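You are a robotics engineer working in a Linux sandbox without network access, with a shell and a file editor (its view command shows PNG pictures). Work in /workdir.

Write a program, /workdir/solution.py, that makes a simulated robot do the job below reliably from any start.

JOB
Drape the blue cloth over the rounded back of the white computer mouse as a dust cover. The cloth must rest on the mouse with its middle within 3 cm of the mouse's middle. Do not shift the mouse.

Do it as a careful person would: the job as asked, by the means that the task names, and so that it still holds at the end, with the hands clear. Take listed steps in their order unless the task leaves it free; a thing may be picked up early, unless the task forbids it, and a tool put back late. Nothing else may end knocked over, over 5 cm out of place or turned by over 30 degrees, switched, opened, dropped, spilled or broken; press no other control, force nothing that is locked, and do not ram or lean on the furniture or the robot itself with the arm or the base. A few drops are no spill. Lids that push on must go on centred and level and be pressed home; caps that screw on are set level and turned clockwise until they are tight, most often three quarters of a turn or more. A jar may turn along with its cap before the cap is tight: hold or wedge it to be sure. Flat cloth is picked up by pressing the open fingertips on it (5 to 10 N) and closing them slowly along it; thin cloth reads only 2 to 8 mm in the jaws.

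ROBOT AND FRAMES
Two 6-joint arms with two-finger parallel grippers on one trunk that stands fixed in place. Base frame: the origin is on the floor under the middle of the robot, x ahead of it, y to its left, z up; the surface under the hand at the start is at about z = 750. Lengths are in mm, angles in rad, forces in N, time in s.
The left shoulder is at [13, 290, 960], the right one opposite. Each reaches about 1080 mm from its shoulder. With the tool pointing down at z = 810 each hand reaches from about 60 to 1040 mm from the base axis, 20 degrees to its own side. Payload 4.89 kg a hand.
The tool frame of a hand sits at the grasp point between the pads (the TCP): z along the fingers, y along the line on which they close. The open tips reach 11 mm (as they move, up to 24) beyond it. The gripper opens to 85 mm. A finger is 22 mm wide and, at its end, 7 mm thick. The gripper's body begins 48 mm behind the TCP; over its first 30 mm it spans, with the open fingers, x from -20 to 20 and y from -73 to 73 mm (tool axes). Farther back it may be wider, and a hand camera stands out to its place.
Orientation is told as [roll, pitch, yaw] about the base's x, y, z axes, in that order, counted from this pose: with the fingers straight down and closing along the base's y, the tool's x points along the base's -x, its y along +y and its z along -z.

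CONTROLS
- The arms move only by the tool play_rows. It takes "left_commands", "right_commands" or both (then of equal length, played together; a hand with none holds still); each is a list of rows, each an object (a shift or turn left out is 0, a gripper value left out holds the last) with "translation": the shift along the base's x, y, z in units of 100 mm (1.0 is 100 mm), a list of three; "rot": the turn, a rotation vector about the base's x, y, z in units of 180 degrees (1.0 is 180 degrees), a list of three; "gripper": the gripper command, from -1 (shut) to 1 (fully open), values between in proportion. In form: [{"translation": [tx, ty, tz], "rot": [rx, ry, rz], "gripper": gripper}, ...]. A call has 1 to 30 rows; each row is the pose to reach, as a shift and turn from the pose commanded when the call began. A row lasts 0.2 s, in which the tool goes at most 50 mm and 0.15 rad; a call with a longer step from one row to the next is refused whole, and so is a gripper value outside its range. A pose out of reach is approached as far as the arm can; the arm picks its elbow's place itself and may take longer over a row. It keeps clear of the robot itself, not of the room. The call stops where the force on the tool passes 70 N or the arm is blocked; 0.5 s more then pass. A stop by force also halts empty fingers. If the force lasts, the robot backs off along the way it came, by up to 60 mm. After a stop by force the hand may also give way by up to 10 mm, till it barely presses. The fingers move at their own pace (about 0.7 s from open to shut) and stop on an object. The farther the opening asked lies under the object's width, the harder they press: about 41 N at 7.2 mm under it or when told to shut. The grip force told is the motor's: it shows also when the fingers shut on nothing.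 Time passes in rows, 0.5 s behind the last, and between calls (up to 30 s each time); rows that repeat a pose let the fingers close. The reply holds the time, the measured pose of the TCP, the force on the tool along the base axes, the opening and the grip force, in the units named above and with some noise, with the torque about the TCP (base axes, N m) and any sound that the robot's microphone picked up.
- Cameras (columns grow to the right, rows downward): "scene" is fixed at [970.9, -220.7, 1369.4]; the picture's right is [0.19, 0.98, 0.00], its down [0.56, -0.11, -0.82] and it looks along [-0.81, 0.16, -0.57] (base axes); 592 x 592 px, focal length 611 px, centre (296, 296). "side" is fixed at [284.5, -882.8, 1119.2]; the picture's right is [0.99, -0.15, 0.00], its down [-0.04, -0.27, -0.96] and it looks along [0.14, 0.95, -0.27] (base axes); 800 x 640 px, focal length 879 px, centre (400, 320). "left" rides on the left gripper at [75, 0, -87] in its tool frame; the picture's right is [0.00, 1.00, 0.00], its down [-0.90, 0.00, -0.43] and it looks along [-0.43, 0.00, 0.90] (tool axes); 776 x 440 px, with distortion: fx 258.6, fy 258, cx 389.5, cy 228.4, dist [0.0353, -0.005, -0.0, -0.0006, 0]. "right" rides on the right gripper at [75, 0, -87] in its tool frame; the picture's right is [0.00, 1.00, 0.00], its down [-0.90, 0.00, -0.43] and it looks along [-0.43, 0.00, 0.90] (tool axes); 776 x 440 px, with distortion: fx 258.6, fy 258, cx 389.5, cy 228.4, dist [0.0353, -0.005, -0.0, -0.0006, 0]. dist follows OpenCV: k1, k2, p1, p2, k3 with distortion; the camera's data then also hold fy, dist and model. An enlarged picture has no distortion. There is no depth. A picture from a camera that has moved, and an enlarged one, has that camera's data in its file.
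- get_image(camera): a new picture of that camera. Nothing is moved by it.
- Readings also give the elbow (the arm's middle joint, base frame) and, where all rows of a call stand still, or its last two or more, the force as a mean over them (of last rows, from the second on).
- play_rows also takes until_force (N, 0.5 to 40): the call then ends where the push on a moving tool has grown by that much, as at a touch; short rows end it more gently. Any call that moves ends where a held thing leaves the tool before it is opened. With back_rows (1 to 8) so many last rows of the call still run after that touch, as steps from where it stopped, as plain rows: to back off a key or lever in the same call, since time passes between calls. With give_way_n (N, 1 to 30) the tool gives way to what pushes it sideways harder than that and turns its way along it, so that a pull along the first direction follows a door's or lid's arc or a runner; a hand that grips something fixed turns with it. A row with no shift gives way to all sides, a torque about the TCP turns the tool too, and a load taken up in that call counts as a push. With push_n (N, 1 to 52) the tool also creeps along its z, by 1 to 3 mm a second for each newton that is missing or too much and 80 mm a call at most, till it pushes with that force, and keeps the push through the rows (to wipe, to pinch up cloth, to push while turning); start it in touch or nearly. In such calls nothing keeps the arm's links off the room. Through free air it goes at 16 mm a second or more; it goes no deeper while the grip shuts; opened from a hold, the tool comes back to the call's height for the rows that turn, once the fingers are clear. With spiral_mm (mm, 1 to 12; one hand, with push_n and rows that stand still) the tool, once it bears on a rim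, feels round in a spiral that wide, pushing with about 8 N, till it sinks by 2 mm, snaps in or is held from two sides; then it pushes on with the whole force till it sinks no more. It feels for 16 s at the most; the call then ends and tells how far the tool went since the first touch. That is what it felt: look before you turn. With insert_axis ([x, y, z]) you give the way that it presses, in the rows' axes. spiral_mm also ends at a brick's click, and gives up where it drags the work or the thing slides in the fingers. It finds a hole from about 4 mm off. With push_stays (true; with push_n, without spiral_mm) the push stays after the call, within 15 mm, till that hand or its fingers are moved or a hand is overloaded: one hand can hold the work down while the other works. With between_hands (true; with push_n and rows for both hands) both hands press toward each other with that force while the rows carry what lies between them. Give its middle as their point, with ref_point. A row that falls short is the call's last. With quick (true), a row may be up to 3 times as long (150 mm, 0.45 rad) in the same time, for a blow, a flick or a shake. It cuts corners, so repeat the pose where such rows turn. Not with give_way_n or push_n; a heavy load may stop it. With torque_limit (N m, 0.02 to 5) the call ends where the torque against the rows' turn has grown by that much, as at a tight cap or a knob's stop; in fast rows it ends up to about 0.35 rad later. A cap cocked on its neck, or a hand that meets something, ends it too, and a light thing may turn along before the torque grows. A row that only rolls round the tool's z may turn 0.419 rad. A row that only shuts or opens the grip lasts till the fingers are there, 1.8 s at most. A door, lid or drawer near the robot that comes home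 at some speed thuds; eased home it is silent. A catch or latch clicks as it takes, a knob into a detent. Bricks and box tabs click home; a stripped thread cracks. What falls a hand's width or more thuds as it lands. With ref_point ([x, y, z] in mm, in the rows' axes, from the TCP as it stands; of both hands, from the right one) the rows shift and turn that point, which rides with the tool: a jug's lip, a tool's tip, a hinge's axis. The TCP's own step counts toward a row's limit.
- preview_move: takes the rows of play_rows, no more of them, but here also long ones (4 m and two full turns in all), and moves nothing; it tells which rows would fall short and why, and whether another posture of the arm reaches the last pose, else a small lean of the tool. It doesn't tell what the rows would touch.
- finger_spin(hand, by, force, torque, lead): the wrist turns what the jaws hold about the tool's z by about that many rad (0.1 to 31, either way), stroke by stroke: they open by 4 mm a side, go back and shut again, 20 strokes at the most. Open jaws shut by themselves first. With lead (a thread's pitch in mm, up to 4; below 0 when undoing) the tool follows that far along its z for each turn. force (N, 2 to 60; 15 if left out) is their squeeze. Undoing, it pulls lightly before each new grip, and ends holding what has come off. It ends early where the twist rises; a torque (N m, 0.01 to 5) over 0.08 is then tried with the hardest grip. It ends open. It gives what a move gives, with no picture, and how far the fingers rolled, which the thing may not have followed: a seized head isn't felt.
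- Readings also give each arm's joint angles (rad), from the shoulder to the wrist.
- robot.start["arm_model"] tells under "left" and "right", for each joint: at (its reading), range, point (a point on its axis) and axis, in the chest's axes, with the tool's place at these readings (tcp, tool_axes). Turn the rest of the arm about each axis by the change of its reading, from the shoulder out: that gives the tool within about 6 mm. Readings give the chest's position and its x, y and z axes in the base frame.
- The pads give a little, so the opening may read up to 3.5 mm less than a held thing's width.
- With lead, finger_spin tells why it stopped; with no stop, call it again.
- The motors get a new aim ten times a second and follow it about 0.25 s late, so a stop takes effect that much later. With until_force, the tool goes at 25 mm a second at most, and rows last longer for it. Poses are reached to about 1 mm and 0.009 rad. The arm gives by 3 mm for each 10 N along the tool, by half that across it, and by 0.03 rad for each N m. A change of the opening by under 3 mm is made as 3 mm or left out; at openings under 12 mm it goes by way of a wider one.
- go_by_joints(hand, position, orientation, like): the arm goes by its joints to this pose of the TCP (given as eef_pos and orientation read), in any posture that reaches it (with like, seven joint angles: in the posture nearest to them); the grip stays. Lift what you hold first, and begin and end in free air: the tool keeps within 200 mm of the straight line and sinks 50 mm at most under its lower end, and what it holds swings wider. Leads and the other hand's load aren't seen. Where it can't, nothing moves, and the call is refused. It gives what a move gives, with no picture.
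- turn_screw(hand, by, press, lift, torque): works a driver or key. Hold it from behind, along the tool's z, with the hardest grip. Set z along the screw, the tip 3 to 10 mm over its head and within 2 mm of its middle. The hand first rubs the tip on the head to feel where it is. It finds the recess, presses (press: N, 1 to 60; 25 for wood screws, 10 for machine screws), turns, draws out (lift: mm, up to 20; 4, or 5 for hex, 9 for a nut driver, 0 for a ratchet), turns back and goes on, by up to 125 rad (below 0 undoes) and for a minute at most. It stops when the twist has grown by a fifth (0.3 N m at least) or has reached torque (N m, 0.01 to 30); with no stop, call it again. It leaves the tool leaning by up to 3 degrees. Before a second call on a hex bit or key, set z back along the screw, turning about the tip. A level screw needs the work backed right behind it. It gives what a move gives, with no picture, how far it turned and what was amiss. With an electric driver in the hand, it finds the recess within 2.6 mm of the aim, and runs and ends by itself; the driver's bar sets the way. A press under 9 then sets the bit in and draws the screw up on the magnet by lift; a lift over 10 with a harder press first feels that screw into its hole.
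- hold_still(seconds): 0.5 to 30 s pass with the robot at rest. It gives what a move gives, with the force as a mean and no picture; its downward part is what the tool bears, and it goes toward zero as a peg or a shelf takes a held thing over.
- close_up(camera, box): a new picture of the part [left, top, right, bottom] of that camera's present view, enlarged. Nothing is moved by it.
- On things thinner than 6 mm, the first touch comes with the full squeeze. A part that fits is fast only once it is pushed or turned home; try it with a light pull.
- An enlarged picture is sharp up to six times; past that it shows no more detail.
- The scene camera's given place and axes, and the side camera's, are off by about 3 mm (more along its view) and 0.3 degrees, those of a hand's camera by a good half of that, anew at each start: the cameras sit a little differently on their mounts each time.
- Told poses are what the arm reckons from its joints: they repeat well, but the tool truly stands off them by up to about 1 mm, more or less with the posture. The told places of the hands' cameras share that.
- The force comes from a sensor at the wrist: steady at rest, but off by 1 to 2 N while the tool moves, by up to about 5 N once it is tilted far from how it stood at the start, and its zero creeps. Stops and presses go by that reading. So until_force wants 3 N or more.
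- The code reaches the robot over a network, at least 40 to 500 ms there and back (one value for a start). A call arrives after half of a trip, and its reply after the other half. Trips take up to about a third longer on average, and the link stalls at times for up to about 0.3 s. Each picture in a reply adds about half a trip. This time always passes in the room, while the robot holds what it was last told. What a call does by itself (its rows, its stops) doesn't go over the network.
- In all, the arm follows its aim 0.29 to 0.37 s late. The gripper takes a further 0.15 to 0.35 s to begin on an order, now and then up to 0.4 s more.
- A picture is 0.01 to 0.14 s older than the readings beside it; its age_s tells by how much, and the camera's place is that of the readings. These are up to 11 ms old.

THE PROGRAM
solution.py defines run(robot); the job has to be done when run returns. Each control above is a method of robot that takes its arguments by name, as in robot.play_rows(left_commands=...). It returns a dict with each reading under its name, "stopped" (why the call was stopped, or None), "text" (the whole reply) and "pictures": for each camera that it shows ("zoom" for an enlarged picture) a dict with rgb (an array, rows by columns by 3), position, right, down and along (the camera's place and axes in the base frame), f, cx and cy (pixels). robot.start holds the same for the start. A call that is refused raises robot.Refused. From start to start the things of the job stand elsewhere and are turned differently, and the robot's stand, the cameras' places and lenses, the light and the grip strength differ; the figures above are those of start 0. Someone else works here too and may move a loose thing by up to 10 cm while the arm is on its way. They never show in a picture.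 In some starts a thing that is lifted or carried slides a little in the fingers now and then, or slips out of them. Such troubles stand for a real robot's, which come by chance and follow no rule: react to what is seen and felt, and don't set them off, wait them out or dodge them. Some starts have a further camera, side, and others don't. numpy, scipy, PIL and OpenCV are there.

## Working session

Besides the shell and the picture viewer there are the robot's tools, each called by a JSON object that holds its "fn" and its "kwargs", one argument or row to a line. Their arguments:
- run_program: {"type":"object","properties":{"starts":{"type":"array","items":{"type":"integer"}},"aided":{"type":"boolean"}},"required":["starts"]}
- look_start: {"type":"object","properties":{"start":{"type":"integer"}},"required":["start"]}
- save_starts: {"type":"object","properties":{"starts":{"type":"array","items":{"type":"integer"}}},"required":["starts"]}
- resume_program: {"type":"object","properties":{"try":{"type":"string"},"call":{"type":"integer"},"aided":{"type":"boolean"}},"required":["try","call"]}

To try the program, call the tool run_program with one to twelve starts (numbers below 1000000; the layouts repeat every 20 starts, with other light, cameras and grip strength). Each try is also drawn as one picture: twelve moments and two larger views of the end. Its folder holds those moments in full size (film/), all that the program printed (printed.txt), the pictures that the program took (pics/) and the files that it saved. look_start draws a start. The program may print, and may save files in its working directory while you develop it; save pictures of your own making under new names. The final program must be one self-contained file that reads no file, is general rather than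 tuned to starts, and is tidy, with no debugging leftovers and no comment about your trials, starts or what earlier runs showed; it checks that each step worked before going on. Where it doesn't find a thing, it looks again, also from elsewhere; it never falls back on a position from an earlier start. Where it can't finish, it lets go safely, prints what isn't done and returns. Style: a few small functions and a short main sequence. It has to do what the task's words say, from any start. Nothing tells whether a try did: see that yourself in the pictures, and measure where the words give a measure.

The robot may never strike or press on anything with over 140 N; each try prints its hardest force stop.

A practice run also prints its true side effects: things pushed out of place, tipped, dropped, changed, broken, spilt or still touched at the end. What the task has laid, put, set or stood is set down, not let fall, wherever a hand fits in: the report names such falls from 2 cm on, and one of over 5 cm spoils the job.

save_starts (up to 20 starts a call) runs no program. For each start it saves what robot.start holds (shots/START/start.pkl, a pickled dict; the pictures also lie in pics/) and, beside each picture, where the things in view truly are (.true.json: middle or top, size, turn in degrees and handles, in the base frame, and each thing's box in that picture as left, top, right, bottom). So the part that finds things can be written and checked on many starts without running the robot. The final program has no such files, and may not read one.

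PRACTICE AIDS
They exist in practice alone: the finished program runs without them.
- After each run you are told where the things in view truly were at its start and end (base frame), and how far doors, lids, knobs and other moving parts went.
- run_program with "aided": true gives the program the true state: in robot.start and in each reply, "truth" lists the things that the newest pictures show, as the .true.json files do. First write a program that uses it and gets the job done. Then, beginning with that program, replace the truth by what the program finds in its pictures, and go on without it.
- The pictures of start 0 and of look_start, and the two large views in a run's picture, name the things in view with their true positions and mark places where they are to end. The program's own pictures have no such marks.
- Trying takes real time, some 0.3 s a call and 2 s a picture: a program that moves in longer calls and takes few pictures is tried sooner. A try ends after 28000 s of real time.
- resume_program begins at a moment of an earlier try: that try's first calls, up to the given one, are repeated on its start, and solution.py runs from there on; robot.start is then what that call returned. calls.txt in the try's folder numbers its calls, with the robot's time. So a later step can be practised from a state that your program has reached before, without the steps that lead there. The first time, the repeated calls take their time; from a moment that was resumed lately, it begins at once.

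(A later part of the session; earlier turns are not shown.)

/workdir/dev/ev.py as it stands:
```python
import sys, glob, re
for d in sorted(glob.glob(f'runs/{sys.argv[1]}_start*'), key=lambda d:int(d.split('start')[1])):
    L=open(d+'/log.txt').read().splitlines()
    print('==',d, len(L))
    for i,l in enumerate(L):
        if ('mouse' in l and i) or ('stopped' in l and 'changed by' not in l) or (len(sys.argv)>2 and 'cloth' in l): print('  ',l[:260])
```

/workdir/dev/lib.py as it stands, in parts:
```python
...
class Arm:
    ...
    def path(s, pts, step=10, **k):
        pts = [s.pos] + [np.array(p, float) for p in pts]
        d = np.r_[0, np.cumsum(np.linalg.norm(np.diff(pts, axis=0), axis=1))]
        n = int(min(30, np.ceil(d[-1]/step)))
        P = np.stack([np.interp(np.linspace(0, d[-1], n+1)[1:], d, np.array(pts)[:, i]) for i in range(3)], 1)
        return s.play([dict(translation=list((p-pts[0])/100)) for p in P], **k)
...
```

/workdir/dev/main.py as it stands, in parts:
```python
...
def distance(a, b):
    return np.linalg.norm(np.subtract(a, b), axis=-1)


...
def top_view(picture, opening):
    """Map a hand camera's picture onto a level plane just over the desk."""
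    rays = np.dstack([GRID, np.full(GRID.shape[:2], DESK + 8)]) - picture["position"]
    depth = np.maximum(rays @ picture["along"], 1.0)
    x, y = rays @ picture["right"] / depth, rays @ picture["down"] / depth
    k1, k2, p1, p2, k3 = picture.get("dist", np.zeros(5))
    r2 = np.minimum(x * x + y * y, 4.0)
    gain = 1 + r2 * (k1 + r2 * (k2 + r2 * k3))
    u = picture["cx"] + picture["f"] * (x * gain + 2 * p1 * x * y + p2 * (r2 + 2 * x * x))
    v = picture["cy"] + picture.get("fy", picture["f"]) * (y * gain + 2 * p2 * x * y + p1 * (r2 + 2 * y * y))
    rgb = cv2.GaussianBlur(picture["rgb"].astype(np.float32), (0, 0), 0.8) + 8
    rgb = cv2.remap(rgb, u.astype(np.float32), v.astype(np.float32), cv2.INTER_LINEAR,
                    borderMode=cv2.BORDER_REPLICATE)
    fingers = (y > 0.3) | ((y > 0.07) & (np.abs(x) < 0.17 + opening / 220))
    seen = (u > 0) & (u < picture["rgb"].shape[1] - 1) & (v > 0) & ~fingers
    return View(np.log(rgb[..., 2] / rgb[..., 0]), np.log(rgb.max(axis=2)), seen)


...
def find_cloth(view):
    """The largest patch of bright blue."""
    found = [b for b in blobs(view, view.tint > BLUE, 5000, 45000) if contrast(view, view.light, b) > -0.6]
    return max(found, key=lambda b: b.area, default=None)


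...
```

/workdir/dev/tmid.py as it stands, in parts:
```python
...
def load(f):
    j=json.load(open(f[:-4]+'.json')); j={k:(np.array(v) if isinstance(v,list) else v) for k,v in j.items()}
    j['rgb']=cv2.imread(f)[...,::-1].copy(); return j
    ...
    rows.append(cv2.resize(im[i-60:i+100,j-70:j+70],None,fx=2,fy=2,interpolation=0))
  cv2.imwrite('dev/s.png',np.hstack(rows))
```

{"fn": "run_program", "kwargs": {
  "starts": [0,1,2,3,4,5],
  "aided": true
}}

```text
start 0: the program ran to its end; ended at 244 s after 103 calls; force stops 0; side effects: none; picture: runs/011_start0/film.png
truly, at the start (base frame, mm): microfibre cloth middle [404.0, -212.0, 753.0], its own corners [[316.0, -150.0, 757.0], [342.0, -295.0, 753.0], [487.0, -272.0, 756.0], [461.0, -127.0, 753.0]], 100% lying open; computer mouse middle [350.0, 40.0, 762.0], turned -90.0 degrees; fisheye lens middle [651.0, -42.0, 835.0], turned -90.0 degrees; focus ring middle [651.0, -42.0, 824.0], turned to 60.0 degrees (shut 0.0, open 120.0); camera antenna middle [638.0, -50.0, 817.0], turned to 1.3 degrees (shut 0.0, open 90.0); right arrow key middle [614.0, 176.0, 759.0], slid to -0.0 (shut 0.0, open 2.0); down arrow key middle [602.0, 191.0, 759.0], slid to -0.0 (shut 0.0, open 2.0); up arrow key middle [610.0, 195.0, 759.0], slid to -0.0 (shut 0.0, open 2.0); left arrow key middle [598.0, 210.0, 759.0], slid to -0.0 (shut 0.0, open 2.0); right shift key middle [626.0, 195.0, 759.0], slid to -0.0 (shut 0.0, open 2.0); door camera middle [651.0, -42.0, 792.0], turned -152.0 degrees; right control key middle [590.0, 227.0, 759.0], slid to -0.0 (shut 0.0, open 2.0); enter key middle [645.0, 198.0, 759.0], slid to -0.0 (shut 0.0, open 2.0); slash key middle [613.0, 223.0, 759.0],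 slid to -0.0 (shut 0.0, open 2.0); quote key middle [634.0, 222.0, 759.0], slid to -0.0 (shut 0.0, open 2.0); full-stop key middle [605.0, 240.0, 759.0], slid to -0.0 (shut 0.0, open 2.0)
truly, at the end (base frame, mm): microfibre cloth middle [363.0, 41.0, 765.0], its own corners [[420.0, 123.0, 753.0], [423.0, -24.0, 754.0], [344.0, -39.0, 757.0], [283.0, 91.0, 753.0]], 79% lying open; computer mouse middle [350.0, 40.0, 762.0], turned -90.0 degrees; left mouse button middle [362.0, 10.0, 763.0], turned to -0.0 degrees (shut 0.0, open 2.0); scroll wheel middle [350.0, 4.0, 764.0], turned to 0.0 degrees (shut 0.0, open 360.0); right mouse button middle [338.0, 10.0, 763.0], turned to -0.0 degrees (shut 0.0, open 2.0); left control key middle [504.0, 408.0, 759.0], slid to -0.0 (shut 0.0, open 2.0); function key middle [512.0, 391.0, 759.0], slid to -0.0 (shut 0.0, open 2.0); left shift key middle [526.0, 405.0, 759.0], slid to -0.0 (shut 0.0, open 2.0); caps lock key middle [541.0, 418.0, 759.0], slid to -0.0 (shut 0.0, open 2.0); carton lid middle [515.0, 600.0, 761.0], turned -96.0 degrees; menu key middle [520.0, 374.0, 759.0], slid to -0.0 (shut 0.0, open 2.0); tab key middle [557.0, 428.0, 759.0], slid to -0.0 (shut 0.0, open 2.0); letter z key middle [539.0, 377.0, 759.0], slid to -0.0 (shut 0.0, open 2.0); backtick key middle [572.0, 441.0, 759.0], slid to -0.0 (shut 0.0, open 2.0); letter a key middle [552.0, 394.0, 759.0], slid to -0.0 (shut 0.0, open 2.0); letter q key middle [568.0, 407.0, 759.0], slid to -0.0 (shut 0.0, open 2.0)
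truly, parts that move: focus ring turns from 0 (shut) to 120 (open) degrees: 60 at the start, 60 to 60 on the way, 60 at the end; camera antenna turns from 0 (shut) to 90 (open) degrees: 1.3 at the start, 1.3 to 1.3 on the way, 1.3 at the end; right arrow key slides from 0 (shut) to 2 (open) mm: -0 at the start, -0 to -0 on the way, -0 at the end; down arrow key slides from 0 (shut) to 2 (open) mm: -0 at the start, -0 to -0 on the way, -0 at the end; up arrow key slides from 0 (shut) to 2 (open) mm: -0 at the start, -0 to -0 on the way, -0 at the end; left arrow key slides from 0 (shut) to 2 (open) mm: -0 at the start, -0 to -0 on the way, -0 at the end; right shift key slides from 0 (shut) to 2 (open) mm: -0 at the start, -0 to -0 on the way, -0 at the end; right control key slides from 0 (shut) to 2 (open) mm: -0 at the start, -0 to -0 on the way, -0 at the end
mouse [348.  42.] 6356.0 [112.  60.] 90 
cloth [ 402. -210.] 21320.0 [151. 150.] 99 open
  pinch [ 354. -218.] [-0.99 -0.16] 49 True
  INJECT drop
Looking again: the cloth slipped out.
cloth [ 448. -128.] 6416.0 [155.  45.] 97 
  pinch [ 445. -128.] [0.99 0.12] -3 True
cloth [ 375. -210.] 6500.0 [154.  47.] 93 
  pinch [ 375. -210.] [-1.   -0.05] -1 True
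cloth [ 407. -205.] 7044.0 [155.  57.] 85 
  pinch [ 403. -205.] [ 1.   -0.09] -4 True
cloth [ 386. -211.] 13148.0 [158.  93.] 82 
  pinch [ 364. -208.] [-0.99  0.14] 22 True
cloth [360.  49.] 16368.0 [154. 133.] 93 
Done: the cloth lies over the mouse.

start 1: the program ran to its end; ended at 145 s after 88 calls; force stops 0; side effects: none; picture: runs/011_start1/film.png
truly, at the start (base frame, mm): microfibre cloth middle [404.0, -212.0, 753.0], its own corners [[316.0, -150.0, 757.0], [342.0, -295.0, 753.0], [487.0, -272.0, 756.0], [461.0, -127.0, 753.0]], 100% lying open; computer mouse middle [350.0, 40.0, 762.0], turned -90.0 degrees; plastic grass middle [785.0, 255.0, 830.0], turned -73.0 degrees; right arrow key middle [614.0, 176.0, 759.0], slid to -0.0 (shut 0.0, open 2.0); enter key middle [645.0, 199.0, 759.0], slid to -0.0 (shut 0.0, open 2.0); right shift key middle [626.0, 195.0, 759.0], slid to -0.0 (shut 0.0, open 2.0); backslash key middle [665.0, 200.0, 759.0], slid to -0.0 (shut 0.0, open 2.0); up arrow key middle [610.0, 195.0, 759.0], slid to -0.0 (shut 0.0, open 2.0); down arrow key middle [602.0, 191.0, 759.0], slid to -0.0 (shut 0.0, open 2.0); close-bracket key middle [657.0, 217.0, 759.0], slid to -0.0 (shut 0.0, open 2.0); backspace key middle [681.0, 213.0, 759.0], slid to -0.0 (shut 0.0, open 2.0); quote key middle [634.0, 222.0, 759.0], slid to -0.0 (shut 0.0, open 2.0); left arrow key middle [598.0, 210.0, 759.0], slid to -0.0 (shut 0.0, open 2.0); slash key middle [613.0, 223.0, 759.0], slid to -0.0 (shut 0.0, open 2.0); open-bracket key middle [649.0, 235.0, 759.0], slid to -0.0 (shut 0.0, open 2.0); delete key middle [700.0, 217.0, 759.0], slid to -0.0 (shut 0.0, open 2.0)
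truly, at the end (base frame, mm): microfibre cloth middle [345.0, 38.0, 774.0], its own corners [[323.0, -23.0, 805.0], [379.0, 69.0, 770.0], [322.0, 124.0, 753.0], [276.0, -13.0, 753.0]], 62% lying open; computer mouse middle [350.0, 40.0, 762.0], turned -90.0 degrees; left mouse button middle [362.0, 11.0, 763.0], turned to -0.0 degrees (shut 0.0, open 2.0); right mouse button middle [338.0, 10.0, 763.0], turned to -0.0 degrees (shut 0.0, open 2.0); left control key middle [504.0, 408.0, 759.0], slid to -0.0 (shut 0.0, open 2.0); function key middle [512.0, 391.0, 759.0], slid to -0.0 (shut 0.0, open 2.0); left shift key middle [526.0, 406.0, 759.0], slid to -0.0 (shut 0.0, open 2.0); caps lock key middle [541.0, 418.0, 759.0], slid to -0.0 (shut 0.0, open 2.0); carton lid middle [515.0, 600.0, 761.0], turned -96.0 degrees; menu key middle [520.0, 374.0, 759.0], slid to -0.0 (shut 0.0, open 2.0); tab key middle [557.0, 428.0, 759.0], slid to -0.0 (shut 0.0, open 2.0); letter z key middle [539.0, 378.0, 759.0], slid to -0.0 (shut 0.0, open 2.0); backtick key middle [572.0, 441.0, 759.0], slid to -0.0 (shut 0.0, open 2.0); letter a key middle [552.0, 394.0, 759.0], slid to -0.0 (shut 0.0, open 2.0); letter q key middle [567.0, 407.0, 759.0], slid to -0.0 (shut 0.0, open 2.0); left alt key middle [529.0, 354.0, 759.0], slid to -0.0 (shut 0.0, open 2.0)
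truly, parts that move: right arrow key slides from 0 (shut) to 2 (open) mm: -0 at the start, -0 to -0 on the way, -0 at the end; enter key slides from 0 (shut) to 2 (open) mm: -0 at the start, -0 to -0 on the way, -0 at the end; right shift key slides from 0 (shut) to 2 (open) mm: -0 at the start, -0 to -0 on the way, -0 at the end; backslash key slides from 0 (shut) to 2 (open) mm: -0 at the start, -0 to -0 on the way, -0 at the end; up arrow key slides from 0 (shut) to 2 (open) mm: -0 at the start, -0 to -0 on the way, -0 at the end; down arrow key slides from 0 (shut) to 2 (open) mm: -0 at the start, -0 to -0 on the way, -0 at the end; close-bracket key slides from 0 (shut) to 2 (open) mm: -0 at the start, -0 to -0 on the way, -0 at the end; backspace key slides from 0 (shut) to 2 (open) mm: -0 at the start, -0 to -0 on the way, -0 at the end
mouse [351.  39.] 6580.0 [114.  62.] 90 
cloth [ 404. -212.] 21008.0 [150. 149.] 9 open
  pinch [ 357. -220.] [-0.99 -0.16] 48 True
  INJECT drop2
Looking again: the cloth slipped out.
cloth [537.  56.] 6720.0 [102.  86.] 124 
  pinch [549.  64.] [0.83 0.55] 15 True
Looking again: the cloth has been moved.
cloth [536.  56.] 7052.0 [104.  90.] 133 
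  pinch [517.  39.] [-0.73 -0.68] 26 True
cloth [ 424. -210.] 13216.0 [142. 116.] 130 
  pinch [ 446. -192.] [0.77 0.64] 28 True
Looking again: the cloth has been moved.
cloth [ 425. -209.] 13344.0 [142. 117.] 130 
  pinch [ 396. -234.] [-0.77 -0.64] 38 True
cloth [342.  46.] 12492.0 [143. 107.] 76 
Done: the cloth lies over the mouse.

start 2: the program ran to its end; ended at 200 s after 101 calls; force stops 0; side effects: none; picture: runs/011_start2/film.png
truly, at the start (base frame, mm): microfibre cloth middle [404.0, -212.0, 753.0], its own corners [[316.0, -150.0, 757.0], [342.0, -295.0, 753.0], [487.0, -272.0, 756.0], [461.0, -127.0, 753.0]], 100% lying open; computer mouse middle [350.0, 40.0, 762.0], turned -90.0 degrees; fisheye lens middle [651.0, -42.0, 835.0], turned -90.0 degrees; focus ring middle [651.0, -42.0, 824.0], turned to 60.0 degrees (shut 0.0, open 120.0); camera antenna middle [638.0, -50.0, 817.0], turned to 1.3 degrees (shut 0.0, open 90.0); door camera middle [651.0, -42.0, 792.0], turned -152.0 degrees; rear cover middle [651.0, -42.0, 768.0], turned -152.0 degrees; right arrow key middle [614.0, 176.0, 759.0], slid to -0.0 (shut 0.0, open 2.0); right shift key middle [626.0, 195.0, 759.0], slid to -0.0 (shut 0.0, open 2.0); down arrow key middle [602.0, 191.0, 759.0], slid to -0.0 (shut 0.0, open 2.0); enter key middle [645.0, 198.0, 759.0], slid to -0.0 (shut 0.0, open 2.0); up arrow key middle [610.0, 195.0, 759.0], slid to -0.0 (shut 0.0, open 2.0); backslash key middle [666.0, 200.0, 759.0], slid to -0.0 (shut 0.0, open 2.0); left arrow key middle [598.0, 210.0, 759.0], slid to -0.0 (shut 0.0, open 2.0); backspace key middle [681.0, 213.0, 759.0], slid to -0.0 (shut 0.0, open 2.0); close-bracket key middle [657.0, 217.0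, 759.0], slid to -0.0 (shut 0.0, open 2.0)
truly, at the end (base frame, mm): microfibre cloth middle [339.0, 39.0, 764.0], its own corners [[337.0, 111.0, 758.0], [330.0, -31.0, 756.0], [393.0, -35.0, 755.0], [396.0, 109.0, 753.0]], 71% lying open; computer mouse middle [350.0, 40.0, 762.0], turned -90.0 degrees; left mouse button middle [362.0, 10.0, 763.0], turned to -0.0 degrees (shut 0.0, open 2.0); scroll wheel middle [350.0, 4.0, 764.0], turned to 0.0 degrees (shut 0.0, open 360.0); right mouse button middle [338.0, 10.0, 763.0], turned to -0.0 degrees (shut 0.0, open 2.0); left control key middle [504.0, 408.0, 759.0], slid to -0.0 (shut 0.0, open 2.0); function key middle [512.0, 391.0, 759.0], slid to -0.0 (shut 0.0, open 2.0); left shift key middle [526.0, 405.0, 759.0], slid to -0.0 (shut 0.0, open 2.0); caps lock key middle [541.0, 418.0, 759.0], slid to -0.0 (shut 0.0, open 2.0); carton lid middle [515.0, 600.0, 761.0], turned -96.0 degrees; menu key middle [520.0, 374.0, 759.0], slid to -0.0 (shut 0.0, open 2.0); tab key middle [557.0, 428.0, 759.0], slid to -0.0 (shut 0.0, open 2.0); letter z key middle [539.0, 377.0, 759.0], slid to -0.0 (shut 0.0, open 2.0); backtick key middle [572.0, 441.0, 759.0], slid to -0.0 (shut 0.0, open 2.0); letter a key middle [552.0, 394.0, 759.0], slid to -0.0 (shut 0.0, open 2.0); letter q key middle [568.0, 407.0, 759.0], slid to -0.0 (shut 0.0, open 2.0)
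truly, parts that move: focus ring turns from 0 (shut) to 120 (open) degrees: 60 at the start, 60 to 60 on the way, 60 at the end; camera antenna turns from 0 (shut) to 90 (open) degrees: 1.3 at the start, 1.3 to 1.3 on the way, 1.3 at the end; right arrow key slides from 0 (shut) to 2 (open) mm: -0 at the start, -0 to -0 on the way, -0 at the end; right shift key slides from 0 (shut) to 2 (open) mm: -0 at the start, -0 to -0 on the way, -0 at the end; down arrow key slides from 0 (shut) to 2 (open) mm: -0 at the start, -0 to -0 on the way, -0 at the end; enter key slides from 0 (shut) to 2 (open) mm: -0 at the start, -0 to -0 on the way, -0 at the end; up arrow key slides from 0 (shut) to 2 (open) mm: -0 at the start, -0 to -0 on the way, -0 at the end; backslash key slides from 0 (shut) to 2 (open) mm: -0 at the start, -0 to -0 on the way, -0 at the end
mouse [348.  40.] 6404.0 [112.  60.] 90 
cloth [ 402. -213.] 21456.0 [151. 151.] 9 open
  pinch [ 354. -221.] [-0.99 -0.16] 49 True
  INJECT drop3
Looking again: the cloth slipped out.
cloth [434.  37.] 12284.0 [154.  94.] 92 
  pinch [453.  38.] [1.   0.04] 19 True
Looking again: the cloth did not come up.
cloth [449.  39.] 11868.0 [152.  92.] 99 
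  pinch [432.  37.] [-0.99 -0.16] 17 True
cloth [ 409. -213.] 10456.0 [154.  84.] 98 
  pinch [ 420. -211.] [0.99 0.14] 11 True
cloth [ 408. -215.] 9676.0 [155.  76.] 96 
  pinch [ 402. -215.] [-0.99 -0.1 ] 6 True
cloth [344.  37.] 14816.0 [156. 103.] 87 
Done: the cloth lies over the mouse.

start 3: the program ran to its end; ended at 99 s after 50 calls; force stops 0; side effects: none; picture: runs/011_start3/film.png
truly, at the start (base frame, mm): microfibre cloth middle [404.0, -212.0, 753.0], its own corners [[316.0, -150.0, 757.0], [342.0, -295.0, 753.0], [487.0, -272.0, 756.0], [461.0, -127.0, 753.0]], 100% lying open; computer mouse middle [350.0, 40.0, 762.0], turned -90.0 degrees; fisheye lens middle [651.0, -42.0, 835.0], turned -90.0 degrees; focus ring middle [651.0, -42.0, 824.0], turned to 60.0 degrees (shut 0.0, open 120.0); camera antenna middle [638.0, -50.0, 817.0], turned to 1.3 degrees (shut 0.0, open 90.0); door camera middle [651.0, -42.0, 792.0], turned -152.0 degrees; right arrow key middle [614.0, 176.0, 759.0], slid to -0.0 (shut 0.0, open 2.0); rear cover middle [651.0, -42.0, 768.0], turned -152.0 degrees; right shift key middle [626.0, 195.0, 759.0], slid to -0.0 (shut 0.0, open 2.0); down arrow key middle [602.0, 191.0, 759.0], slid to -0.0 (shut 0.0, open 2.0); enter key middle [645.0, 199.0, 759.0], slid to -0.0 (shut 0.0, open 2.0); up arrow key middle [610.0, 195.0, 759.0], slid to -0.0 (shut 0.0, open 2.0); backslash key middle [665.0, 200.0, 759.0], slid to -0.0 (shut 0.0, open 2.0); plastic grass middle [785.0, 255.0, 830.0], turned -73.0 degrees; left arrow key middle [598.0, 210.0, 759.0], slid to -0.0 (shut 0.0, open 2.0); backspace key middle [681.0, 213.0, 759.0], slid to -0.0 (shut 0.0, open 2.0)
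truly, at the end (base frame, mm): microfibre cloth middle [354.0, 42.0, 763.0], its own corners [[281.0, 112.0, 754.0], [277.0, -16.0, 753.0], [417.0, -34.0, 756.0], [423.0, 112.0, 753.0]], 91% lying open; computer mouse middle [350.0, 40.0, 762.0], turned -90.0 degrees; left mouse button middle [362.0, 11.0, 763.0], turned to -0.0 degrees (shut 0.0, open 2.0); right mouse button middle [338.0, 10.0, 763.0], turned to -0.0 degrees (shut 0.0, open 2.0); left control key middle [504.0, 408.0, 759.0], slid to -0.0 (shut 0.0, open 2.0); function key middle [512.0, 391.0, 759.0], slid to -0.0 (shut 0.0, open 2.0); left shift key middle [526.0, 406.0, 759.0], slid to -0.0 (shut 0.0, open 2.0); caps lock key middle [541.0, 418.0, 759.0], slid to -0.0 (shut 0.0, open 2.0); carton lid middle [515.0, 600.0, 761.0], turned -96.0 degrees; menu key middle [520.0, 374.0, 759.0], slid to -0.0 (shut 0.0, open 2.0); tab key middle [557.0, 428.0, 759.0], slid to -0.0 (shut 0.0, open 2.0); backtick key middle [572.0, 441.0, 759.0], slid to -0.0 (shut 0.0, open 2.0); letter z key middle [539.0, 378.0, 759.0], slid to -0.0 (shut 0.0, open 2.0); letter a key middle [552.0, 394.0, 759.0], slid to -0.0 (shut 0.0, open 2.0); letter q key middle [567.0, 407.0, 759.0], slid to -0.0 (shut 0.0, open 2.0); left alt key middle [529.0, 354.0, 759.0], slid to -0.0 (shut 0.0, open 2.0)
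truly, parts that move: focus ring turns from 0 (shut) to 120 (open) degrees: 60 at the start, 60 to 60 on the way, 60 at the end; camera antenna turns from 0 (shut) to 90 (open) degrees: 1.3 at the start, 1.3 to 1.3 on the way, 1.3 at the end; right arrow key slides from 0 (shut) to 2 (open) mm: -0 at the start, -0 to -0 on the way, -0 at the end; right shift key slides from 0 (shut) to 2 (open) mm: -0 at the start, -0 to -0 on the way, -0 at the end; down arrow key slides from 0 (shut) to 2 (open) mm: -0 at the start, -0 to -0 on the way, -0 at the end; enter key slides from 0 (shut) to 2 (open) mm: -0 at the start, -0 to -0 on the way, -0 at the end; up arrow key slides from 0 (shut) to 2 (open) mm: -0 at the start, -0 to -0 on the way, -0 at the end; backslash key slides from 0 (shut) to 2 (open) mm: -0 at the start, -0 to -0 on the way, -0 at the end
mouse [350.  39.] 6420.0 [114.  60.] 90 
cloth [ 404. -214.] 21052.0 [149. 149.] 9 open
  pinch [ 356. -222.] [-0.99 -0.16] 48 True
  INJECT offx
cloth [317.  41.] 20088.0 [153. 148.] 89 open
  pinch [273.  42.] [-1.    0.02] 45 True
cloth [356.  40.] 18428.0 [149. 143.] 88 open
Done: the cloth lies over the mouse.

start 4: the program ran to its end; ended at 217 s after 104 calls; force stops 0; side effects: none; picture: runs/011_start4/film.png
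truly, at the start (base frame, mm): microfibre cloth middle [404.0, -212.0, 753.0], its own corners [[316.0, -150.0, 757.0], [342.0, -295.0, 753.0], [487.0, -272.0, 756.0], [461.0, -127.0, 753.0]], 100% lying open; computer mouse middle [350.0, 40.0, 762.0], turned -90.0 degrees; fisheye lens middle [651.0, -42.0, 835.0], turned -90.0 degrees; focus ring middle [651.0, -42.0, 824.0], turned to 60.0 degrees (shut 0.0, open 120.0); camera antenna middle [638.0, -50.0, 817.0], turned to 1.3 degrees (shut 0.0, open 90.0); power bank button middle [576.0, -584.0, 773.0], slid to -0.0 (shut 0.0, open 2.0); power bank middle [571.0, -556.0, 761.0], turned -20.0 degrees; right arrow key middle [614.0, 176.0, 759.0], slid to -0.0 (shut 0.0, open 2.0); down arrow key middle [602.0, 191.0, 759.0], slid to -0.0 (shut 0.0, open 2.0); up arrow key middle [610.0, 195.0, 759.0], slid to -0.0 (shut 0.0, open 2.0); left arrow key middle [598.0, 210.0, 759.0], slid to -0.0 (shut 0.0, open 2.0); right shift key middle [626.0, 195.0, 759.0], slid to -0.0 (shut 0.0, open 2.0); door camera middle [651.0, -42.0, 792.0], turned -152.0 degrees; right control key middle [590.0, 227.0, 759.0], slid to -0.0 (shut 0.0, open 2.0); enter key middle [645.0, 198.0, 759.0], slid to -0.0 (shut 0.0, open 2.0); slash key middle [613.0, 223.0, 759.0], slid to -0.0 (shut 0.0, open 2.0)
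truly, at the end (base frame, mm): microfibre cloth middle [353.0, 46.0, 763.0], its own corners [[283.0, 1.0, 753.0], [424.0, -24.0, 753.0], [417.0, 122.0, 756.0], [275.0, 100.0, 753.0]], 91% lying open; computer mouse middle [350.0, 40.0, 762.0], turned -90.0 degrees; right mouse button middle [338.0, 10.0, 763.0], turned to -0.0 degrees (shut 0.0, open 2.0); left mouse button middle [362.0, 10.0, 763.0], turned to -0.0 degrees (shut 0.0, open 2.0); left control key middle [504.0, 408.0, 759.0], slid to -0.0 (shut 0.0, open 2.0); function key middle [512.0, 391.0, 759.0], slid to -0.0 (shut 0.0, open 2.0); left shift key middle [526.0, 405.0, 759.0], slid to -0.0 (shut 0.0, open 2.0); caps lock key middle [541.0, 418.0, 759.0], slid to -0.0 (shut 0.0, open 2.0); carton lid middle [515.0, 600.0, 761.0], turned -96.0 degrees; menu key middle [520.0, 374.0, 759.0], slid to -0.0 (shut 0.0, open 2.0); tab key middle [557.0, 428.0, 759.0], slid to -0.0 (shut 0.0, open 2.0); letter z key middle [539.0, 377.0, 759.0], slid to -0.0 (shut 0.0, open 2.0); backtick key middle [572.0, 441.0, 759.0], slid to -0.0 (shut 0.0, open 2.0); letter a key middle [552.0, 394.0, 759.0], slid to -0.0 (shut 0.0, open 2.0); letter q key middle [568.0, 407.0, 759.0], slid to -0.0 (shut 0.0, open 2.0); left alt key middle [529.0, 354.0, 759.0], slid to -0.0 (shut 0.0, open 2.0)
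truly, parts that move: focus ring turns from 0 (shut) to 120 (open) degrees: 60 at the start, 60 to 60 on the way, 60 at the end; camera antenna turns from 0 (shut) to 90 (open) degrees: 1.3 at the start, 1.3 to 1.3 on the way, 1.3 at the end; power bank button slides from 0 (shut) to 2 (open) mm: -0 at the start, -0 to -0 on the way, -0 at the end; right arrow key slides from 0 (shut) to 2 (open) mm: -0 at the start, -0 to -0 on the way, -0 at the end; down arrow key slides from 0 (shut) to 2 (open) mm: -0 at the start, -0 to -0 on the way, -0 at the end; up arrow key slides from 0 (shut) to 2 (open) mm: -0 at the start, -0 to -0 on the way, -0 at the end; left arrow key slides from 0 (shut) to 2 (open) mm: -0 at the start, -0 to -0 on the way, -0 at the end; right shift key slides from 0 (shut) to 2 (open) mm: -0 at the start, -0 to -0 on the way, -0 at the end
mouse [350.  39.] 6492.0 [114.  60.] 90 
cloth [ 404. -213.] 21720.0 [154. 150.] 8 open
  pinch [ 354. -220.] [-0.99 -0.14] 50 True
  INJECT offy
cloth [348.  80.] 20628.0 [152. 146.] 90 open
  pinch [299. 125.] [-1.  0.] 49 False
cloth [ 416. -230.] 13428.0 [183. 101.] 163 
  pinch [ 422. -209.] [0.29 0.96] 22 True
cloth [ 405. -220.] 14876.0 [150. 139.] 45 
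  pinch [ 427. -242.] [ 0.71 -0.71] 31 True
cloth [ 393. -203.] 21584.0 [152. 151.] 147 open
  pinch [ 351. -176.] [-0.84  0.54] 49 True
cloth [356.  49.] 18760.0 [148. 144.] 92 open
Done: the cloth lies over the mouse.

start 5: the program ran to its end; ended at 59 s after 30 calls; force stops 0; side effects: none; picture: runs/011_start5/film.png
truly, at the start (base frame, mm): microfibre cloth middle [404.0, -212.0, 753.0], its own corners [[316.0, -150.0, 757.0], [342.0, -295.0, 753.0], [487.0, -272.0, 756.0], [461.0, -127.0, 753.0]], 100% lying open; computer mouse middle [350.0, 40.0, 762.0], turned -90.0 degrees; fisheye lens middle [651.0, -42.0, 835.0], turned -90.0 degrees; focus ring middle [651.0, -42.0, 824.0], turned to 60.0 degrees (shut 0.0, open 120.0); camera antenna middle [638.0, -50.0, 817.0], turned to 1.3 degrees (shut 0.0, open 90.0); door camera middle [651.0, -42.0, 792.0], turned -152.0 degrees; right arrow key middle [614.0, 176.0, 759.0], slid to -0.0 (shut 0.0, open 2.0); right shift key middle [626.0, 195.0, 759.0], slid to -0.0 (shut 0.0, open 2.0); down arrow key middle [602.0, 191.0, 759.0], slid to -0.0 (shut 0.0, open 2.0); enter key middle [645.0, 198.0, 759.0], slid to -0.0 (shut 0.0, open 2.0); up arrow key middle [610.0, 195.0, 759.0], slid to -0.0 (shut 0.0, open 2.0); backslash key middle [666.0, 200.0, 759.0], slid to -0.0 (shut 0.0, open 2.0); plastic grass middle [785.0, 255.0, 830.0], turned -73.0 degrees; left arrow key middle [598.0, 210.0, 759.0], slid to -0.0 (shut 0.0, open 2.0); close-bracket key middle [657.0, 217.0, 759.0], slid to -0.0 (shut 0.0, open 2.0); backspace key middle [681.0, 213.0, 759.0], slid to -0.0 (shut 0.0, open 2.0)
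truly, at the end (base frame, mm): microfibre cloth middle [346.0, 39.0, 762.0], its own corners [[279.0, 117.0, 759.0], [274.0, -29.0, 753.0], [411.0, -36.0, 754.0], [416.0, 107.0, 753.0]], 96% lying open; computer mouse middle [350.0, 40.0, 762.0], turned -90.0 degrees; left mouse button middle [362.0, 10.0, 763.0], turned to -0.0 degrees (shut 0.0, open 2.0); scroll wheel middle [350.0, 4.0, 764.0], turned to 0.0 degrees (shut 0.0, open 360.0); right mouse button middle [338.0, 10.0, 763.0], turned to -0.0 degrees (shut 0.0, open 2.0); left control key middle [504.0, 408.0, 759.0], slid to -0.0 (shut 0.0, open 2.0); function key middle [512.0, 391.0, 759.0], slid to -0.0 (shut 0.0, open 2.0); left shift key middle [526.0, 405.0, 759.0], slid to -0.0 (shut 0.0, open 2.0); caps lock key middle [541.0, 418.0, 759.0], slid to -0.0 (shut 0.0, open 2.0); carton lid middle [515.0, 600.0, 761.0], turned -96.0 degrees; menu key middle [520.0, 374.0, 759.0], slid to -0.0 (shut 0.0, open 2.0); tab key middle [557.0, 428.0, 759.0], slid to -0.0 (shut 0.0, open 2.0); letter z key middle [539.0, 377.0, 759.0], slid to -0.0 (shut 0.0, open 2.0); backtick key middle [572.0, 441.0, 759.0], slid to -0.0 (shut 0.0, open 2.0); letter a key middle [552.0, 394.0, 759.0], slid to -0.0 (shut 0.0, open 2.0); letter q key middle [568.0, 407.0, 759.0], slid to -0.0 (shut 0.0, open 2.0)
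truly, parts that move: focus ring turns from 0 (shut) to 120 (open) degrees: 60 at the start, 60 to 60 on the way, 60 at the end; camera antenna turns from 0 (shut) to 90 (open) degrees: 1.3 at the start, 1.3 to 1.3 on the way, 1.3 at the end; right arrow key slides from 0 (shut) to 2 (open) mm: -0 at the start, -0 to -0 on the way, -0 at the end; right shift key slides from 0 (shut) to 2 (open) mm: -0 at the start, -0 to -0 on the way, -0 at the end; down arrow key slides from 0 (shut) to 2 (open) mm: -0 at the start, -0 to -0 on the way, -0 at the end; enter key slides from 0 (shut) to 2 (open) mm: -0 at the start, -0 to -0 on the way, -0 at the end; up arrow key slides from 0 (shut) to 2 (open) mm: -0 at the start, -0 to -0 on the way, -0 at the end; backslash key slides from 0 (shut) to 2 (open) mm: -0 at the start, -0 to -0 on the way, -0 at the end
mouse [350.  40.] 6372.0 [112.  60.] 90 
cloth [ 404. -212.] 21288.0 [152. 149.] 101 open
  INJECT hemx
  pinch [ 453. -202.] [0.98 0.2 ] 50 True
cloth [346.  39.] 19868.0 [152. 142.] 90 open
Done: the cloth lies over the mouse.
```

```bash
cd /workdir; python dev/ev.py 011; cat > dev/surv.py <<'E'
# surv.py RUN ids : crops round the cloth in all survey pictures, one row per start
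import sys, glob, cv2, numpy as np
sys.path.insert(0,'dev')
from main import *
from tmid import load
rows=[]
for sid in sys.argv[2:]:
    r=[]
    for f in sorted(glob.glob(f'runs/{sys.argv[1]}_start{sid}/pics/*_right.png'))[1:]:
        p=load(f)
        if p['position'][2]<1100: continue
        c=find_cloth(top_view(p,40))
        if c is None or distance(c.middle,p['position'][:2]+[50,0])>135: continue
        d=np.r_[c.middle,758]-p['position']; u=int(p['cx']+p['f']*(d@p['right'])/(d@p['along'])); v=int(p['cy']+p['f']*(d@p['down'])/(d@p['along']))
        im=cv2.getRectSubPix(cv2.imread(f),(160,160),(u,v)); im=cv2.resize(im,(220,220),interpolation=cv2.INTER_CUBIC)
        cv2.putText(im,sid+' '+f[-13:-10],(4,16),0,.5,(0,255,255),1); r.append(im)
    r=r[1:8]; r+=[r[0]*0]*(7-len(r)); rows.append(np.hstack(r))
cv2.imwrite('dev/s.png',np.vstack(rows))
E
python dev/surv.py 011 0 1 2 4; for i in 0 1 2; do grep -n "cloth" runs/011_start$i/log.txt | cut -c1-200 | sed 's/stopped in row.*\*\*/STOP **/' | head -40; echo; done | cut -c1-130 | head -90
```

```text
== runs/011_start0 103
== runs/011_start1 88
== runs/011_start2 101
== runs/011_start3 50
== runs/011_start4 104
== runs/011_start5 30
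1:1 play t1.9 [551.3, 98.7, 1029.9] yaw 0.0 Fz -0.4 o 85.1 g 0.0  ** cloth ([404.0, -212.0, 753.0], 1.0) ** mouse ([350.0, 40.0, 7
18:18 play t40.2 [354.3, -218.1, 777.0] yaw 1.731 Fz 6.7 o 7.6 g 17.9  ** cloth ([393.0, -214.0, 754.0], 0.93)
19:19 play t43.6 [397.7, -210.9, 947.2] yaw 1.731 Fz -0.5 o 7.1 g 16.5  ** cloth ([404.0, -215.0, 878.0], 0.23)
20:20 play t45.2 [440.9, -126.0, 949.5] yaw 1.658 Fz -0.5 o 7.1 g 17.2  ** cloth ([444.0, -131.0, 880.0], 0.25)
21:21 play t47.2 [440.9, -126.3, 949.5] yaw 1.658 Fz -0.2 o 25.3 g 0.1  ** cloth ([450.0, -129.0, 762.0], 0.33)
35:35 play t74.3 [444.8, -128.1, 776.6] yaw 1.696 Fz 2.9 o 40.0 g 0.6 STOP ** cloth ([452.0, -
37:37 play t78.8 [445.2, -127.7, 778.0] yaw 1.698 Fz 7.5 o 8.7 g 40.5  ** cloth ([448.0, -129.0, 764.0], 0.23)
38:38 play t82.2 [399.4, -134.6, 947.5] yaw 1.7 Fz -0.1 o 8.7 g 40.7  ** cloth ([400.0, -136.0, 927.0], 0.24)
39:39 play t85.0 [222.8, -231.9, 950.0] yaw 1.693 Fz -0.1 o 8.7 g 40.9  ** cloth ([224.0, -233.0, 929.0], 0.24)
40:40 play t89.7 [337.1, -218.3, 850.3] yaw 1.691 Fz 0.5 o 8.7 g 41.3  ** cloth ([338.0, -219.0, 830.0], 0.23)
41:41 play t92.1 [381.4, -212.9, 812.2] yaw 1.693 Fz -0.1 o 8.7 g 40.9  ** cloth ([382.0, -214.0, 792.0], 0.23)
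42:42 play t95.1 [381.4, -212.9, 812.1] yaw 1.695 Fz 0.0 o 39.6 g 0.2  ** cloth ([378.0, -215.0, 763.0], 0.34)
53:53 play t116.8 [375.6, -209.4, 775.2] yaw 1.622 Fz 2.5 o 39.6 g 0.2 STOP ** cloth ([379.0, 
55:55 play t122.0 [375.6, -209.5, 776.9] yaw 1.623 Fz 6.7 o 9.9 g 37.4  ** cloth ([375.0, -214.0, 766.0], 0.27)
56:56 play t125.6 [420.2, -208.1, 947.6] yaw 1.623 Fz -0.5 o 9.7 g 36.4  ** cloth ([416.0, -212.0, 930.0], 0.26)
57:57 play t128.1 [581.6, -201.3, 950.5] yaw 1.616 Fz -0.1 o 9.7 g 36.5  ** cloth ([577.0, -205.0, 933.0], 0.25)
58:58 play t132.5 [466.5, -207.2, 850.2] yaw 1.616 Fz 0.0 o 9.7 g 37.1  ** cloth ([462.0, -211.0, 833.0], 0.26)
59:59 play t135.0 [419.4, -209.3, 811.8] yaw 1.616 Fz 0.4 o 9.7 g 36.7  ** cloth ([415.0, -213.0, 795.0], 0.25)
60:60 play t138.0 [419.3, -209.3, 811.7] yaw 1.616 Fz 0.2 o 40.7 g 0.1  ** cloth ([410.0, -213.0, 762.0], 0.37)
71:71 play t158.9 [403.1, -205.2, 782.2] yaw 1.482 Fz 2.9 o 40.7 g 0.0 STOP ** cloth ([412.0, 
73:73 play t169.2 [403.9, -205.3, 784.2] yaw 1.48 Fz 7.2 o 7.6 g 14.6  ** cloth ([404.0, -212.0, 762.0], 0.34)
74:74 play t172.6 [357.0, -201.1, 947.4] yaw 1.482 Fz -0.6 o 6.9 g 12.3  ** cloth ([350.0, -206.0, 902.0], 0.24)
75:75 play t174.8 [221.8, -195.0, 949.6] yaw 1.482 Fz -0.3 o 6.9 g 11.4  ** cloth ([216.0, -199.0, 904.0], 0.24)
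76:76 play t179.2 [336.8, -204.0, 849.8] yaw 1.482 Fz -0.2 o 6.9 g 11.5  ** cloth ([327.0, -208.0, 806.0], 0.24)
77:77 play t181.7 [381.3, -208.1, 812.8] yaw 1.482 Fz 0.2 o 6.9 g 11.7  ** cloth ([374.0, -213.0, 776.0], 0.38)
78:78 play t184.5 [381.2, -208.0, 812.8] yaw 1.482 Fz 0.5 o 40.5 g 0.0  ** cloth ([387.0, -213.0, 760.0], 0.66)
87:87 play t201.8 [363.8, -208.4, 795.5] yaw 1.437 Fz 0.6 o 40.5 g 0.1  ** cloth ([387.0, -213.0, 759.0], 0.65)
89:89 play t204.8 [364.4, -208.0, 780.2] yaw 1.434 Fz 2.4 o 40.5 g 0.6 STOP ** cloth ([389.0, 
91:91 play t215.2 [364.8, -207.8, 781.2] yaw 1.431 Fz 8.1 o 6.9 g 10.3  ** cloth ([376.0, -211.0, 758.0], 0.61)
92:92 play t218.7 [407.3, -215.2, 947.2] yaw 1.431 Fz -0.7 o 6.0 g 6.8  ** cloth ([410.0, -218.0, 895.0], 0.3)
93:93 play t222.2 [528.5, 44.1, 950.1] yaw 1.571 Fz -0.2 o 6.0 g 6.5  ** cloth ([532.0, 41.0, 899.0], 0.31)
94:94 get_ tNone None yaw 0 Fz 0 o None g None  ** cloth ([533.0, 41.0, 898.0], 0.31)
95:95 play t227.3 [410.3, 41.0, 850.4] yaw 1.569 Fz -0.1 o 6.0 g 6.4  ** cloth ([415.0, 39.0, 800.0], 0.33)
96:96 get_ tNone None yaw 0 Fz 0 o None g None  ** cloth ([415.0, 38.0, 800.0], 0.33)
97:97 play t230.7 [339.8, 40.5, 811.4] yaw 1.569 Fz -0.2 o 6.0 g 6.3  ** cloth ([359.0, 41.0, 772.0], 0.62)
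98:98 play t233.6 [339.7, 40.6, 811.3] yaw 1.569 Fz 0.2 o 40.5 g 0.1  ** cloth ([363.0, 41.0, 765.0], 0.79)

1:1 play t1.3 [646.7, 149.9, 1030.4] yaw 0.0 Fz -0.5 o 85.3 g 0.0  ** cloth ([404.0, -212.0, 753.0], 1.0) ** mouse ([350.0, 40.0, 
18:18 play t27.3 [357.6, -219.9, 777.3] yaw 1.735 Fz 6.5 o 4.4 g 32.9  ** cloth ([391.0, -215.0, 755.0], 0.88)
19:19 play t30.4 [400.6, -212.9, 947.8] yaw 1.733 Fz -0.4 o 4.4 g 32.8  ** cloth ([402.0, -215.0, 884.0], 0.24)
20:20 play t33.5 [530.7, 41.7, 949.6] yaw 1.576 Fz 0.0 o 4.4 g 33.2  ** cloth ([536.0, 39.0, 886.0], 0.24)
21:21 get_ tNone None yaw 0 Fz 0 o None g None  ** cloth ([534.0, 40.0, 886.0], 0.25)
22:22 play t35.4 [530.7, 41.4, 949.6] yaw 1.576 Fz 0.4 o 25.2 g 0.1  ** cloth ([534.0, 50.0, 873.0], 0.24)
23:23 play t37.1 [530.7, 41.4, 949.6] yaw 1.576 Fz 0.5 o 0.0 g 24.2  ** cloth ([535.0, 59.0, 771.0], 0.34)
36:36 play t57.8 [549.5, 64.8, 794.9] yaw -0.984 Fz 0.4 o 40.0 g 0.2  ** cloth ([533.0, 58.0, 763.0], 0.36)
39:39 play t61.5 [549.3, 64.3, 1030.3] yaw -0.985 Fz -0.3 o 40.0 g 0.1  ** cloth ([534.0, 57.0, 768.0], 0.36)
45:45 play t68.9 [516.7, 38.4, 795.6] yaw -0.827 Fz 0.8 o 40.0 g 0.2  ** cloth ([534.0, 57.0, 763.0], 0.37)
47:47 play t70.8 [517.5, 38.8, 787.4] yaw -0.827 Fz 3.0 o 40.0 g 0.1 STOP ** cloth ([535.0, 58
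49:49 play t74.7 [518.0, 39.0, 786.8] yaw -0.829 Fz 6.7 o 9.1 g 22.7  ** cloth ([528.0, 52.0, 760.0], 0.36)
50:50 play t77.8 [548.9, 68.4, 946.5] yaw -0.829 Fz -0.3 o 8.3 g 32.3  ** cloth ([557.0, 64.0, 887.0], 0.22)
51:51 play t79.8 [536.7, -90.1, 949.8] yaw -0.82 Fz 0.3 o 8.3 g 32.5  ** cloth ([547.0, -94.0, 891.0], 0.22)
52:52 play t83.9 [452.1, -167.3, 850.2] yaw -0.82 Fz -0.2 o 8.3 g 32.3  ** cloth ([467.0, -170.0, 796.0], 0.26)
53:53 play t86.4 [397.8, -218.1, 812.4] yaw -0.822 Fz 0.3 o 8.3 g 32.0  ** cloth ([422.0, -209.0, 771.0], 0.49)
54:54 play t89.1 [397.8, -218.1, 812.4] yaw -0.822 Fz 0.1 o 40.0 g 0.0  ** cloth ([414.0, -208.0, 761.0], 0.68)
74:74 play t114.3 [396.7, -233.5, 778.1] yaw -0.88 Fz 3.3 o 40.0 g 0.6 STOP ** cloth ([413.0, 
76:76 play t118.8 [396.2, -234.0, 779.1] yaw -0.88 Fz 7.0 o 7.3 g 20.6  ** cloth ([410.0, -212.0, 761.0], 0.55)
77:77 play t121.9 [429.7, -204.9, 947.9] yaw -0.88 Fz -0.5 o 7.3 g 20.3  ** cloth ([437.0, -197.0, 906.0], 0.22)
78:78 play t126.8 [171.4, 39.8, 950.3] yaw 1.569 Fz 0.2 o 6.5 g 16.5  ** cloth ([160.0, 44.0, 907.0], 0.23)
80:80 play t131.1 [284.0, 41.0, 849.6] yaw 1.573 Fz 0.4 o 6.5 g 16.4  ** cloth ([268.0, 42.0, 809.0], 0.27)
81:81 get_ tNone None yaw 0 Fz 0 o None g None  ** cloth ([268.0, 42.0, 809.0], 0.28)
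82:82 play t133.9 [369.8, 41.3, 812.1] yaw 1.573 Fz 0.2 o 6.5 g 17.0  ** cloth ([345.0, 41.0, 783.0], 0.44)
83:83 play t136.2 [369.9, 41.3, 812.1] yaw 1.571 Fz 0.5 o 40.0 g 0.1  ** cloth ([345.0, 38.0, 774.0], 0.62)

1:1 play t1.2 [642.5, 74.1, 1030.2] yaw 0.0 Fz -0.2 o 85.1 g 0.1  ** cloth ([404.0, -212.0, 753.0], 1.0) ** mouse ([350.0, 40.0, 7
18:18 play t29.2 [355.1, -220.7, 777.6] yaw 1.733 Fz 5.4 o 8.5 g 14.1  ** cloth ([393.0, -214.0, 754.0], 0.93)
19:19 play t32.4 [397.5, -212.7, 947.2] yaw 1.733 Fz -0.1 o 8.1 g 13.7  ** cloth ([403.0, -215.0, 877.0], 0.26)
20:20 play t35.5 [528.6, 40.4, 949.5] yaw 1.574 Fz -0.9 o 8.1 g 13.8  ** cloth ([530.0, 38.0, 880.0], 0.24)
21:21 get_ tNone None yaw 0 Fz 0 o None g None  ** cloth ([530.0, 38.0, 880.0], 0.23)
22:22 play t39.9 [415.9, 38.5, 850.0] yaw 1.574 Fz -0.7 o 8.1 g 13.8  ** cloth ([433.0, 37.0, 789.0], 0.57)
24:24 play t41.8 [415.9, 38.5, 850.0] yaw 1.574 Fz -0.5 o 25.3 g 0.1  ** cloth ([429.0, 35.0, 758.0], 0.6)
36:36 play t62.9 [453.7, 38.0, 795.6] yaw 1.616 Fz 0.1 o 40.0 g 0.1  ** cloth ([430.0, 35.0, 758.0], 0.6)
38:38 play t65.2 [453.9, 38.6, 780.4] yaw 1.616 Fz 2.1 o 40.0 g 0.2 STOP ** cloth ([430.0, 36.
40:40 play t70.7 [453.5, 38.7, 779.9] yaw 1.614 Fz 7.1 o 0.0 g 16.7  ** cloth ([448.0, 36.0, 758.0], 0.57)
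41:41 play t73.9 [407.9, 36.0, 947.9] yaw 1.614 Fz -0.7 o 0.0 g 17.1  ** cloth ([444.0, 36.0, 758.0], 0.58)
53:53 play t99.2 [432.8, 37.1, 777.3] yaw 1.73 Fz 6.6 o 9.2 g 20.8  ** cloth ([440.0, 36.0, 760.0], 0.47)
54:54 play t102.4 [475.5, 43.1, 946.6] yaw 1.728 Fz -0.7 o 9.2 g 21.0  ** cloth ([480.0, 41.0, 917.0], 0.3)
55:55 play t105.3 [579.9, -182.3, 949.6] yaw 1.738 Fz -0.8 o 9.2 g 20.6  ** cloth ([585.0, -184.0, 920.0], 0.29)
56:56 play t109.5 [466.2, -202.2, 849.9] yaw 1.736 Fz -0.7 o 9.2 g 20.9  ** cloth ([471.0, -204.0, 820.0], 0.29)
57:57 play t111.8 [402.4, -212.2, 812.4] yaw 1.736 Fz 0.1 o 9.2 g 20.4  ** cloth ([411.0, -214.0, 786.0], 0.37)
58:58 play t115.8 [402.3, -212.2, 812.3] yaw 1.737 Fz -0.1 o 40.7 g 0.2  ** cloth ([408.0, -214.0, 763.0], 0.52)
67:67 play t131.2 [419.8, -211.1, 794.7] yaw 1.705 Fz 0.2 o 40.5 g 0.1  ** cloth ([409.0, -215.0, 762.0], 0.53)
68:68 get_ tNone None yaw 0 Fz 0 o None g None  ** cloth ([409.0, -215.0, 761.0], 0.53)
69:69 play t133.4 [420.9, -211.1, 781.1] yaw 1.705 Fz 1.7 o 40.7 g 0.1 STOP ** cloth ([410.0, 
70:70 get_ tNone None yaw 0 Fz 0 o None g None  ** cloth ([410.0, -215.0, 759.0], 0.58)
71:71 play t137.7 [421.0, -211.7, 782.5] yaw 1.705 Fz 8.1 o 8.7 g 20.9  ** cloth ([414.0, -215.0, 760.0], 0.44)
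72:72 play t140.9 [374.6, -217.4, 947.3] yaw 1.705 Fz -0.7 o 7.6 g 18.6  ** cloth ([371.0, -219.0, 915.0], 0.34)
73:73 play t143.1 [224.2, -236.5, 950.0] yaw 1.703 Fz -0.1 o 7.6 g 18.6  ** cloth ([221.0, -239.0, 918.0], 0.33)
74:74 play t147.2 [337.8, -221.0, 850.2] yaw 1.705 Fz -0.4 o 7.6 g 18.4  ** cloth ([334.0, -223.0, 818.0], 0.34)
75:75 play t149.8 [395.7, -213.3, 811.9] yaw 1.704 Fz -0.6 o 7.6 g 19.0  ** cloth ([392.0, -215.0, 780.0], 0.34)
76:76 play t152.6 [395.6, -213.5, 812.0] yaw 1.704 Fz 0.2 o 40.0 g 0.0  ** cloth ([408.0, -214.0, 763.0], 0.48)
```

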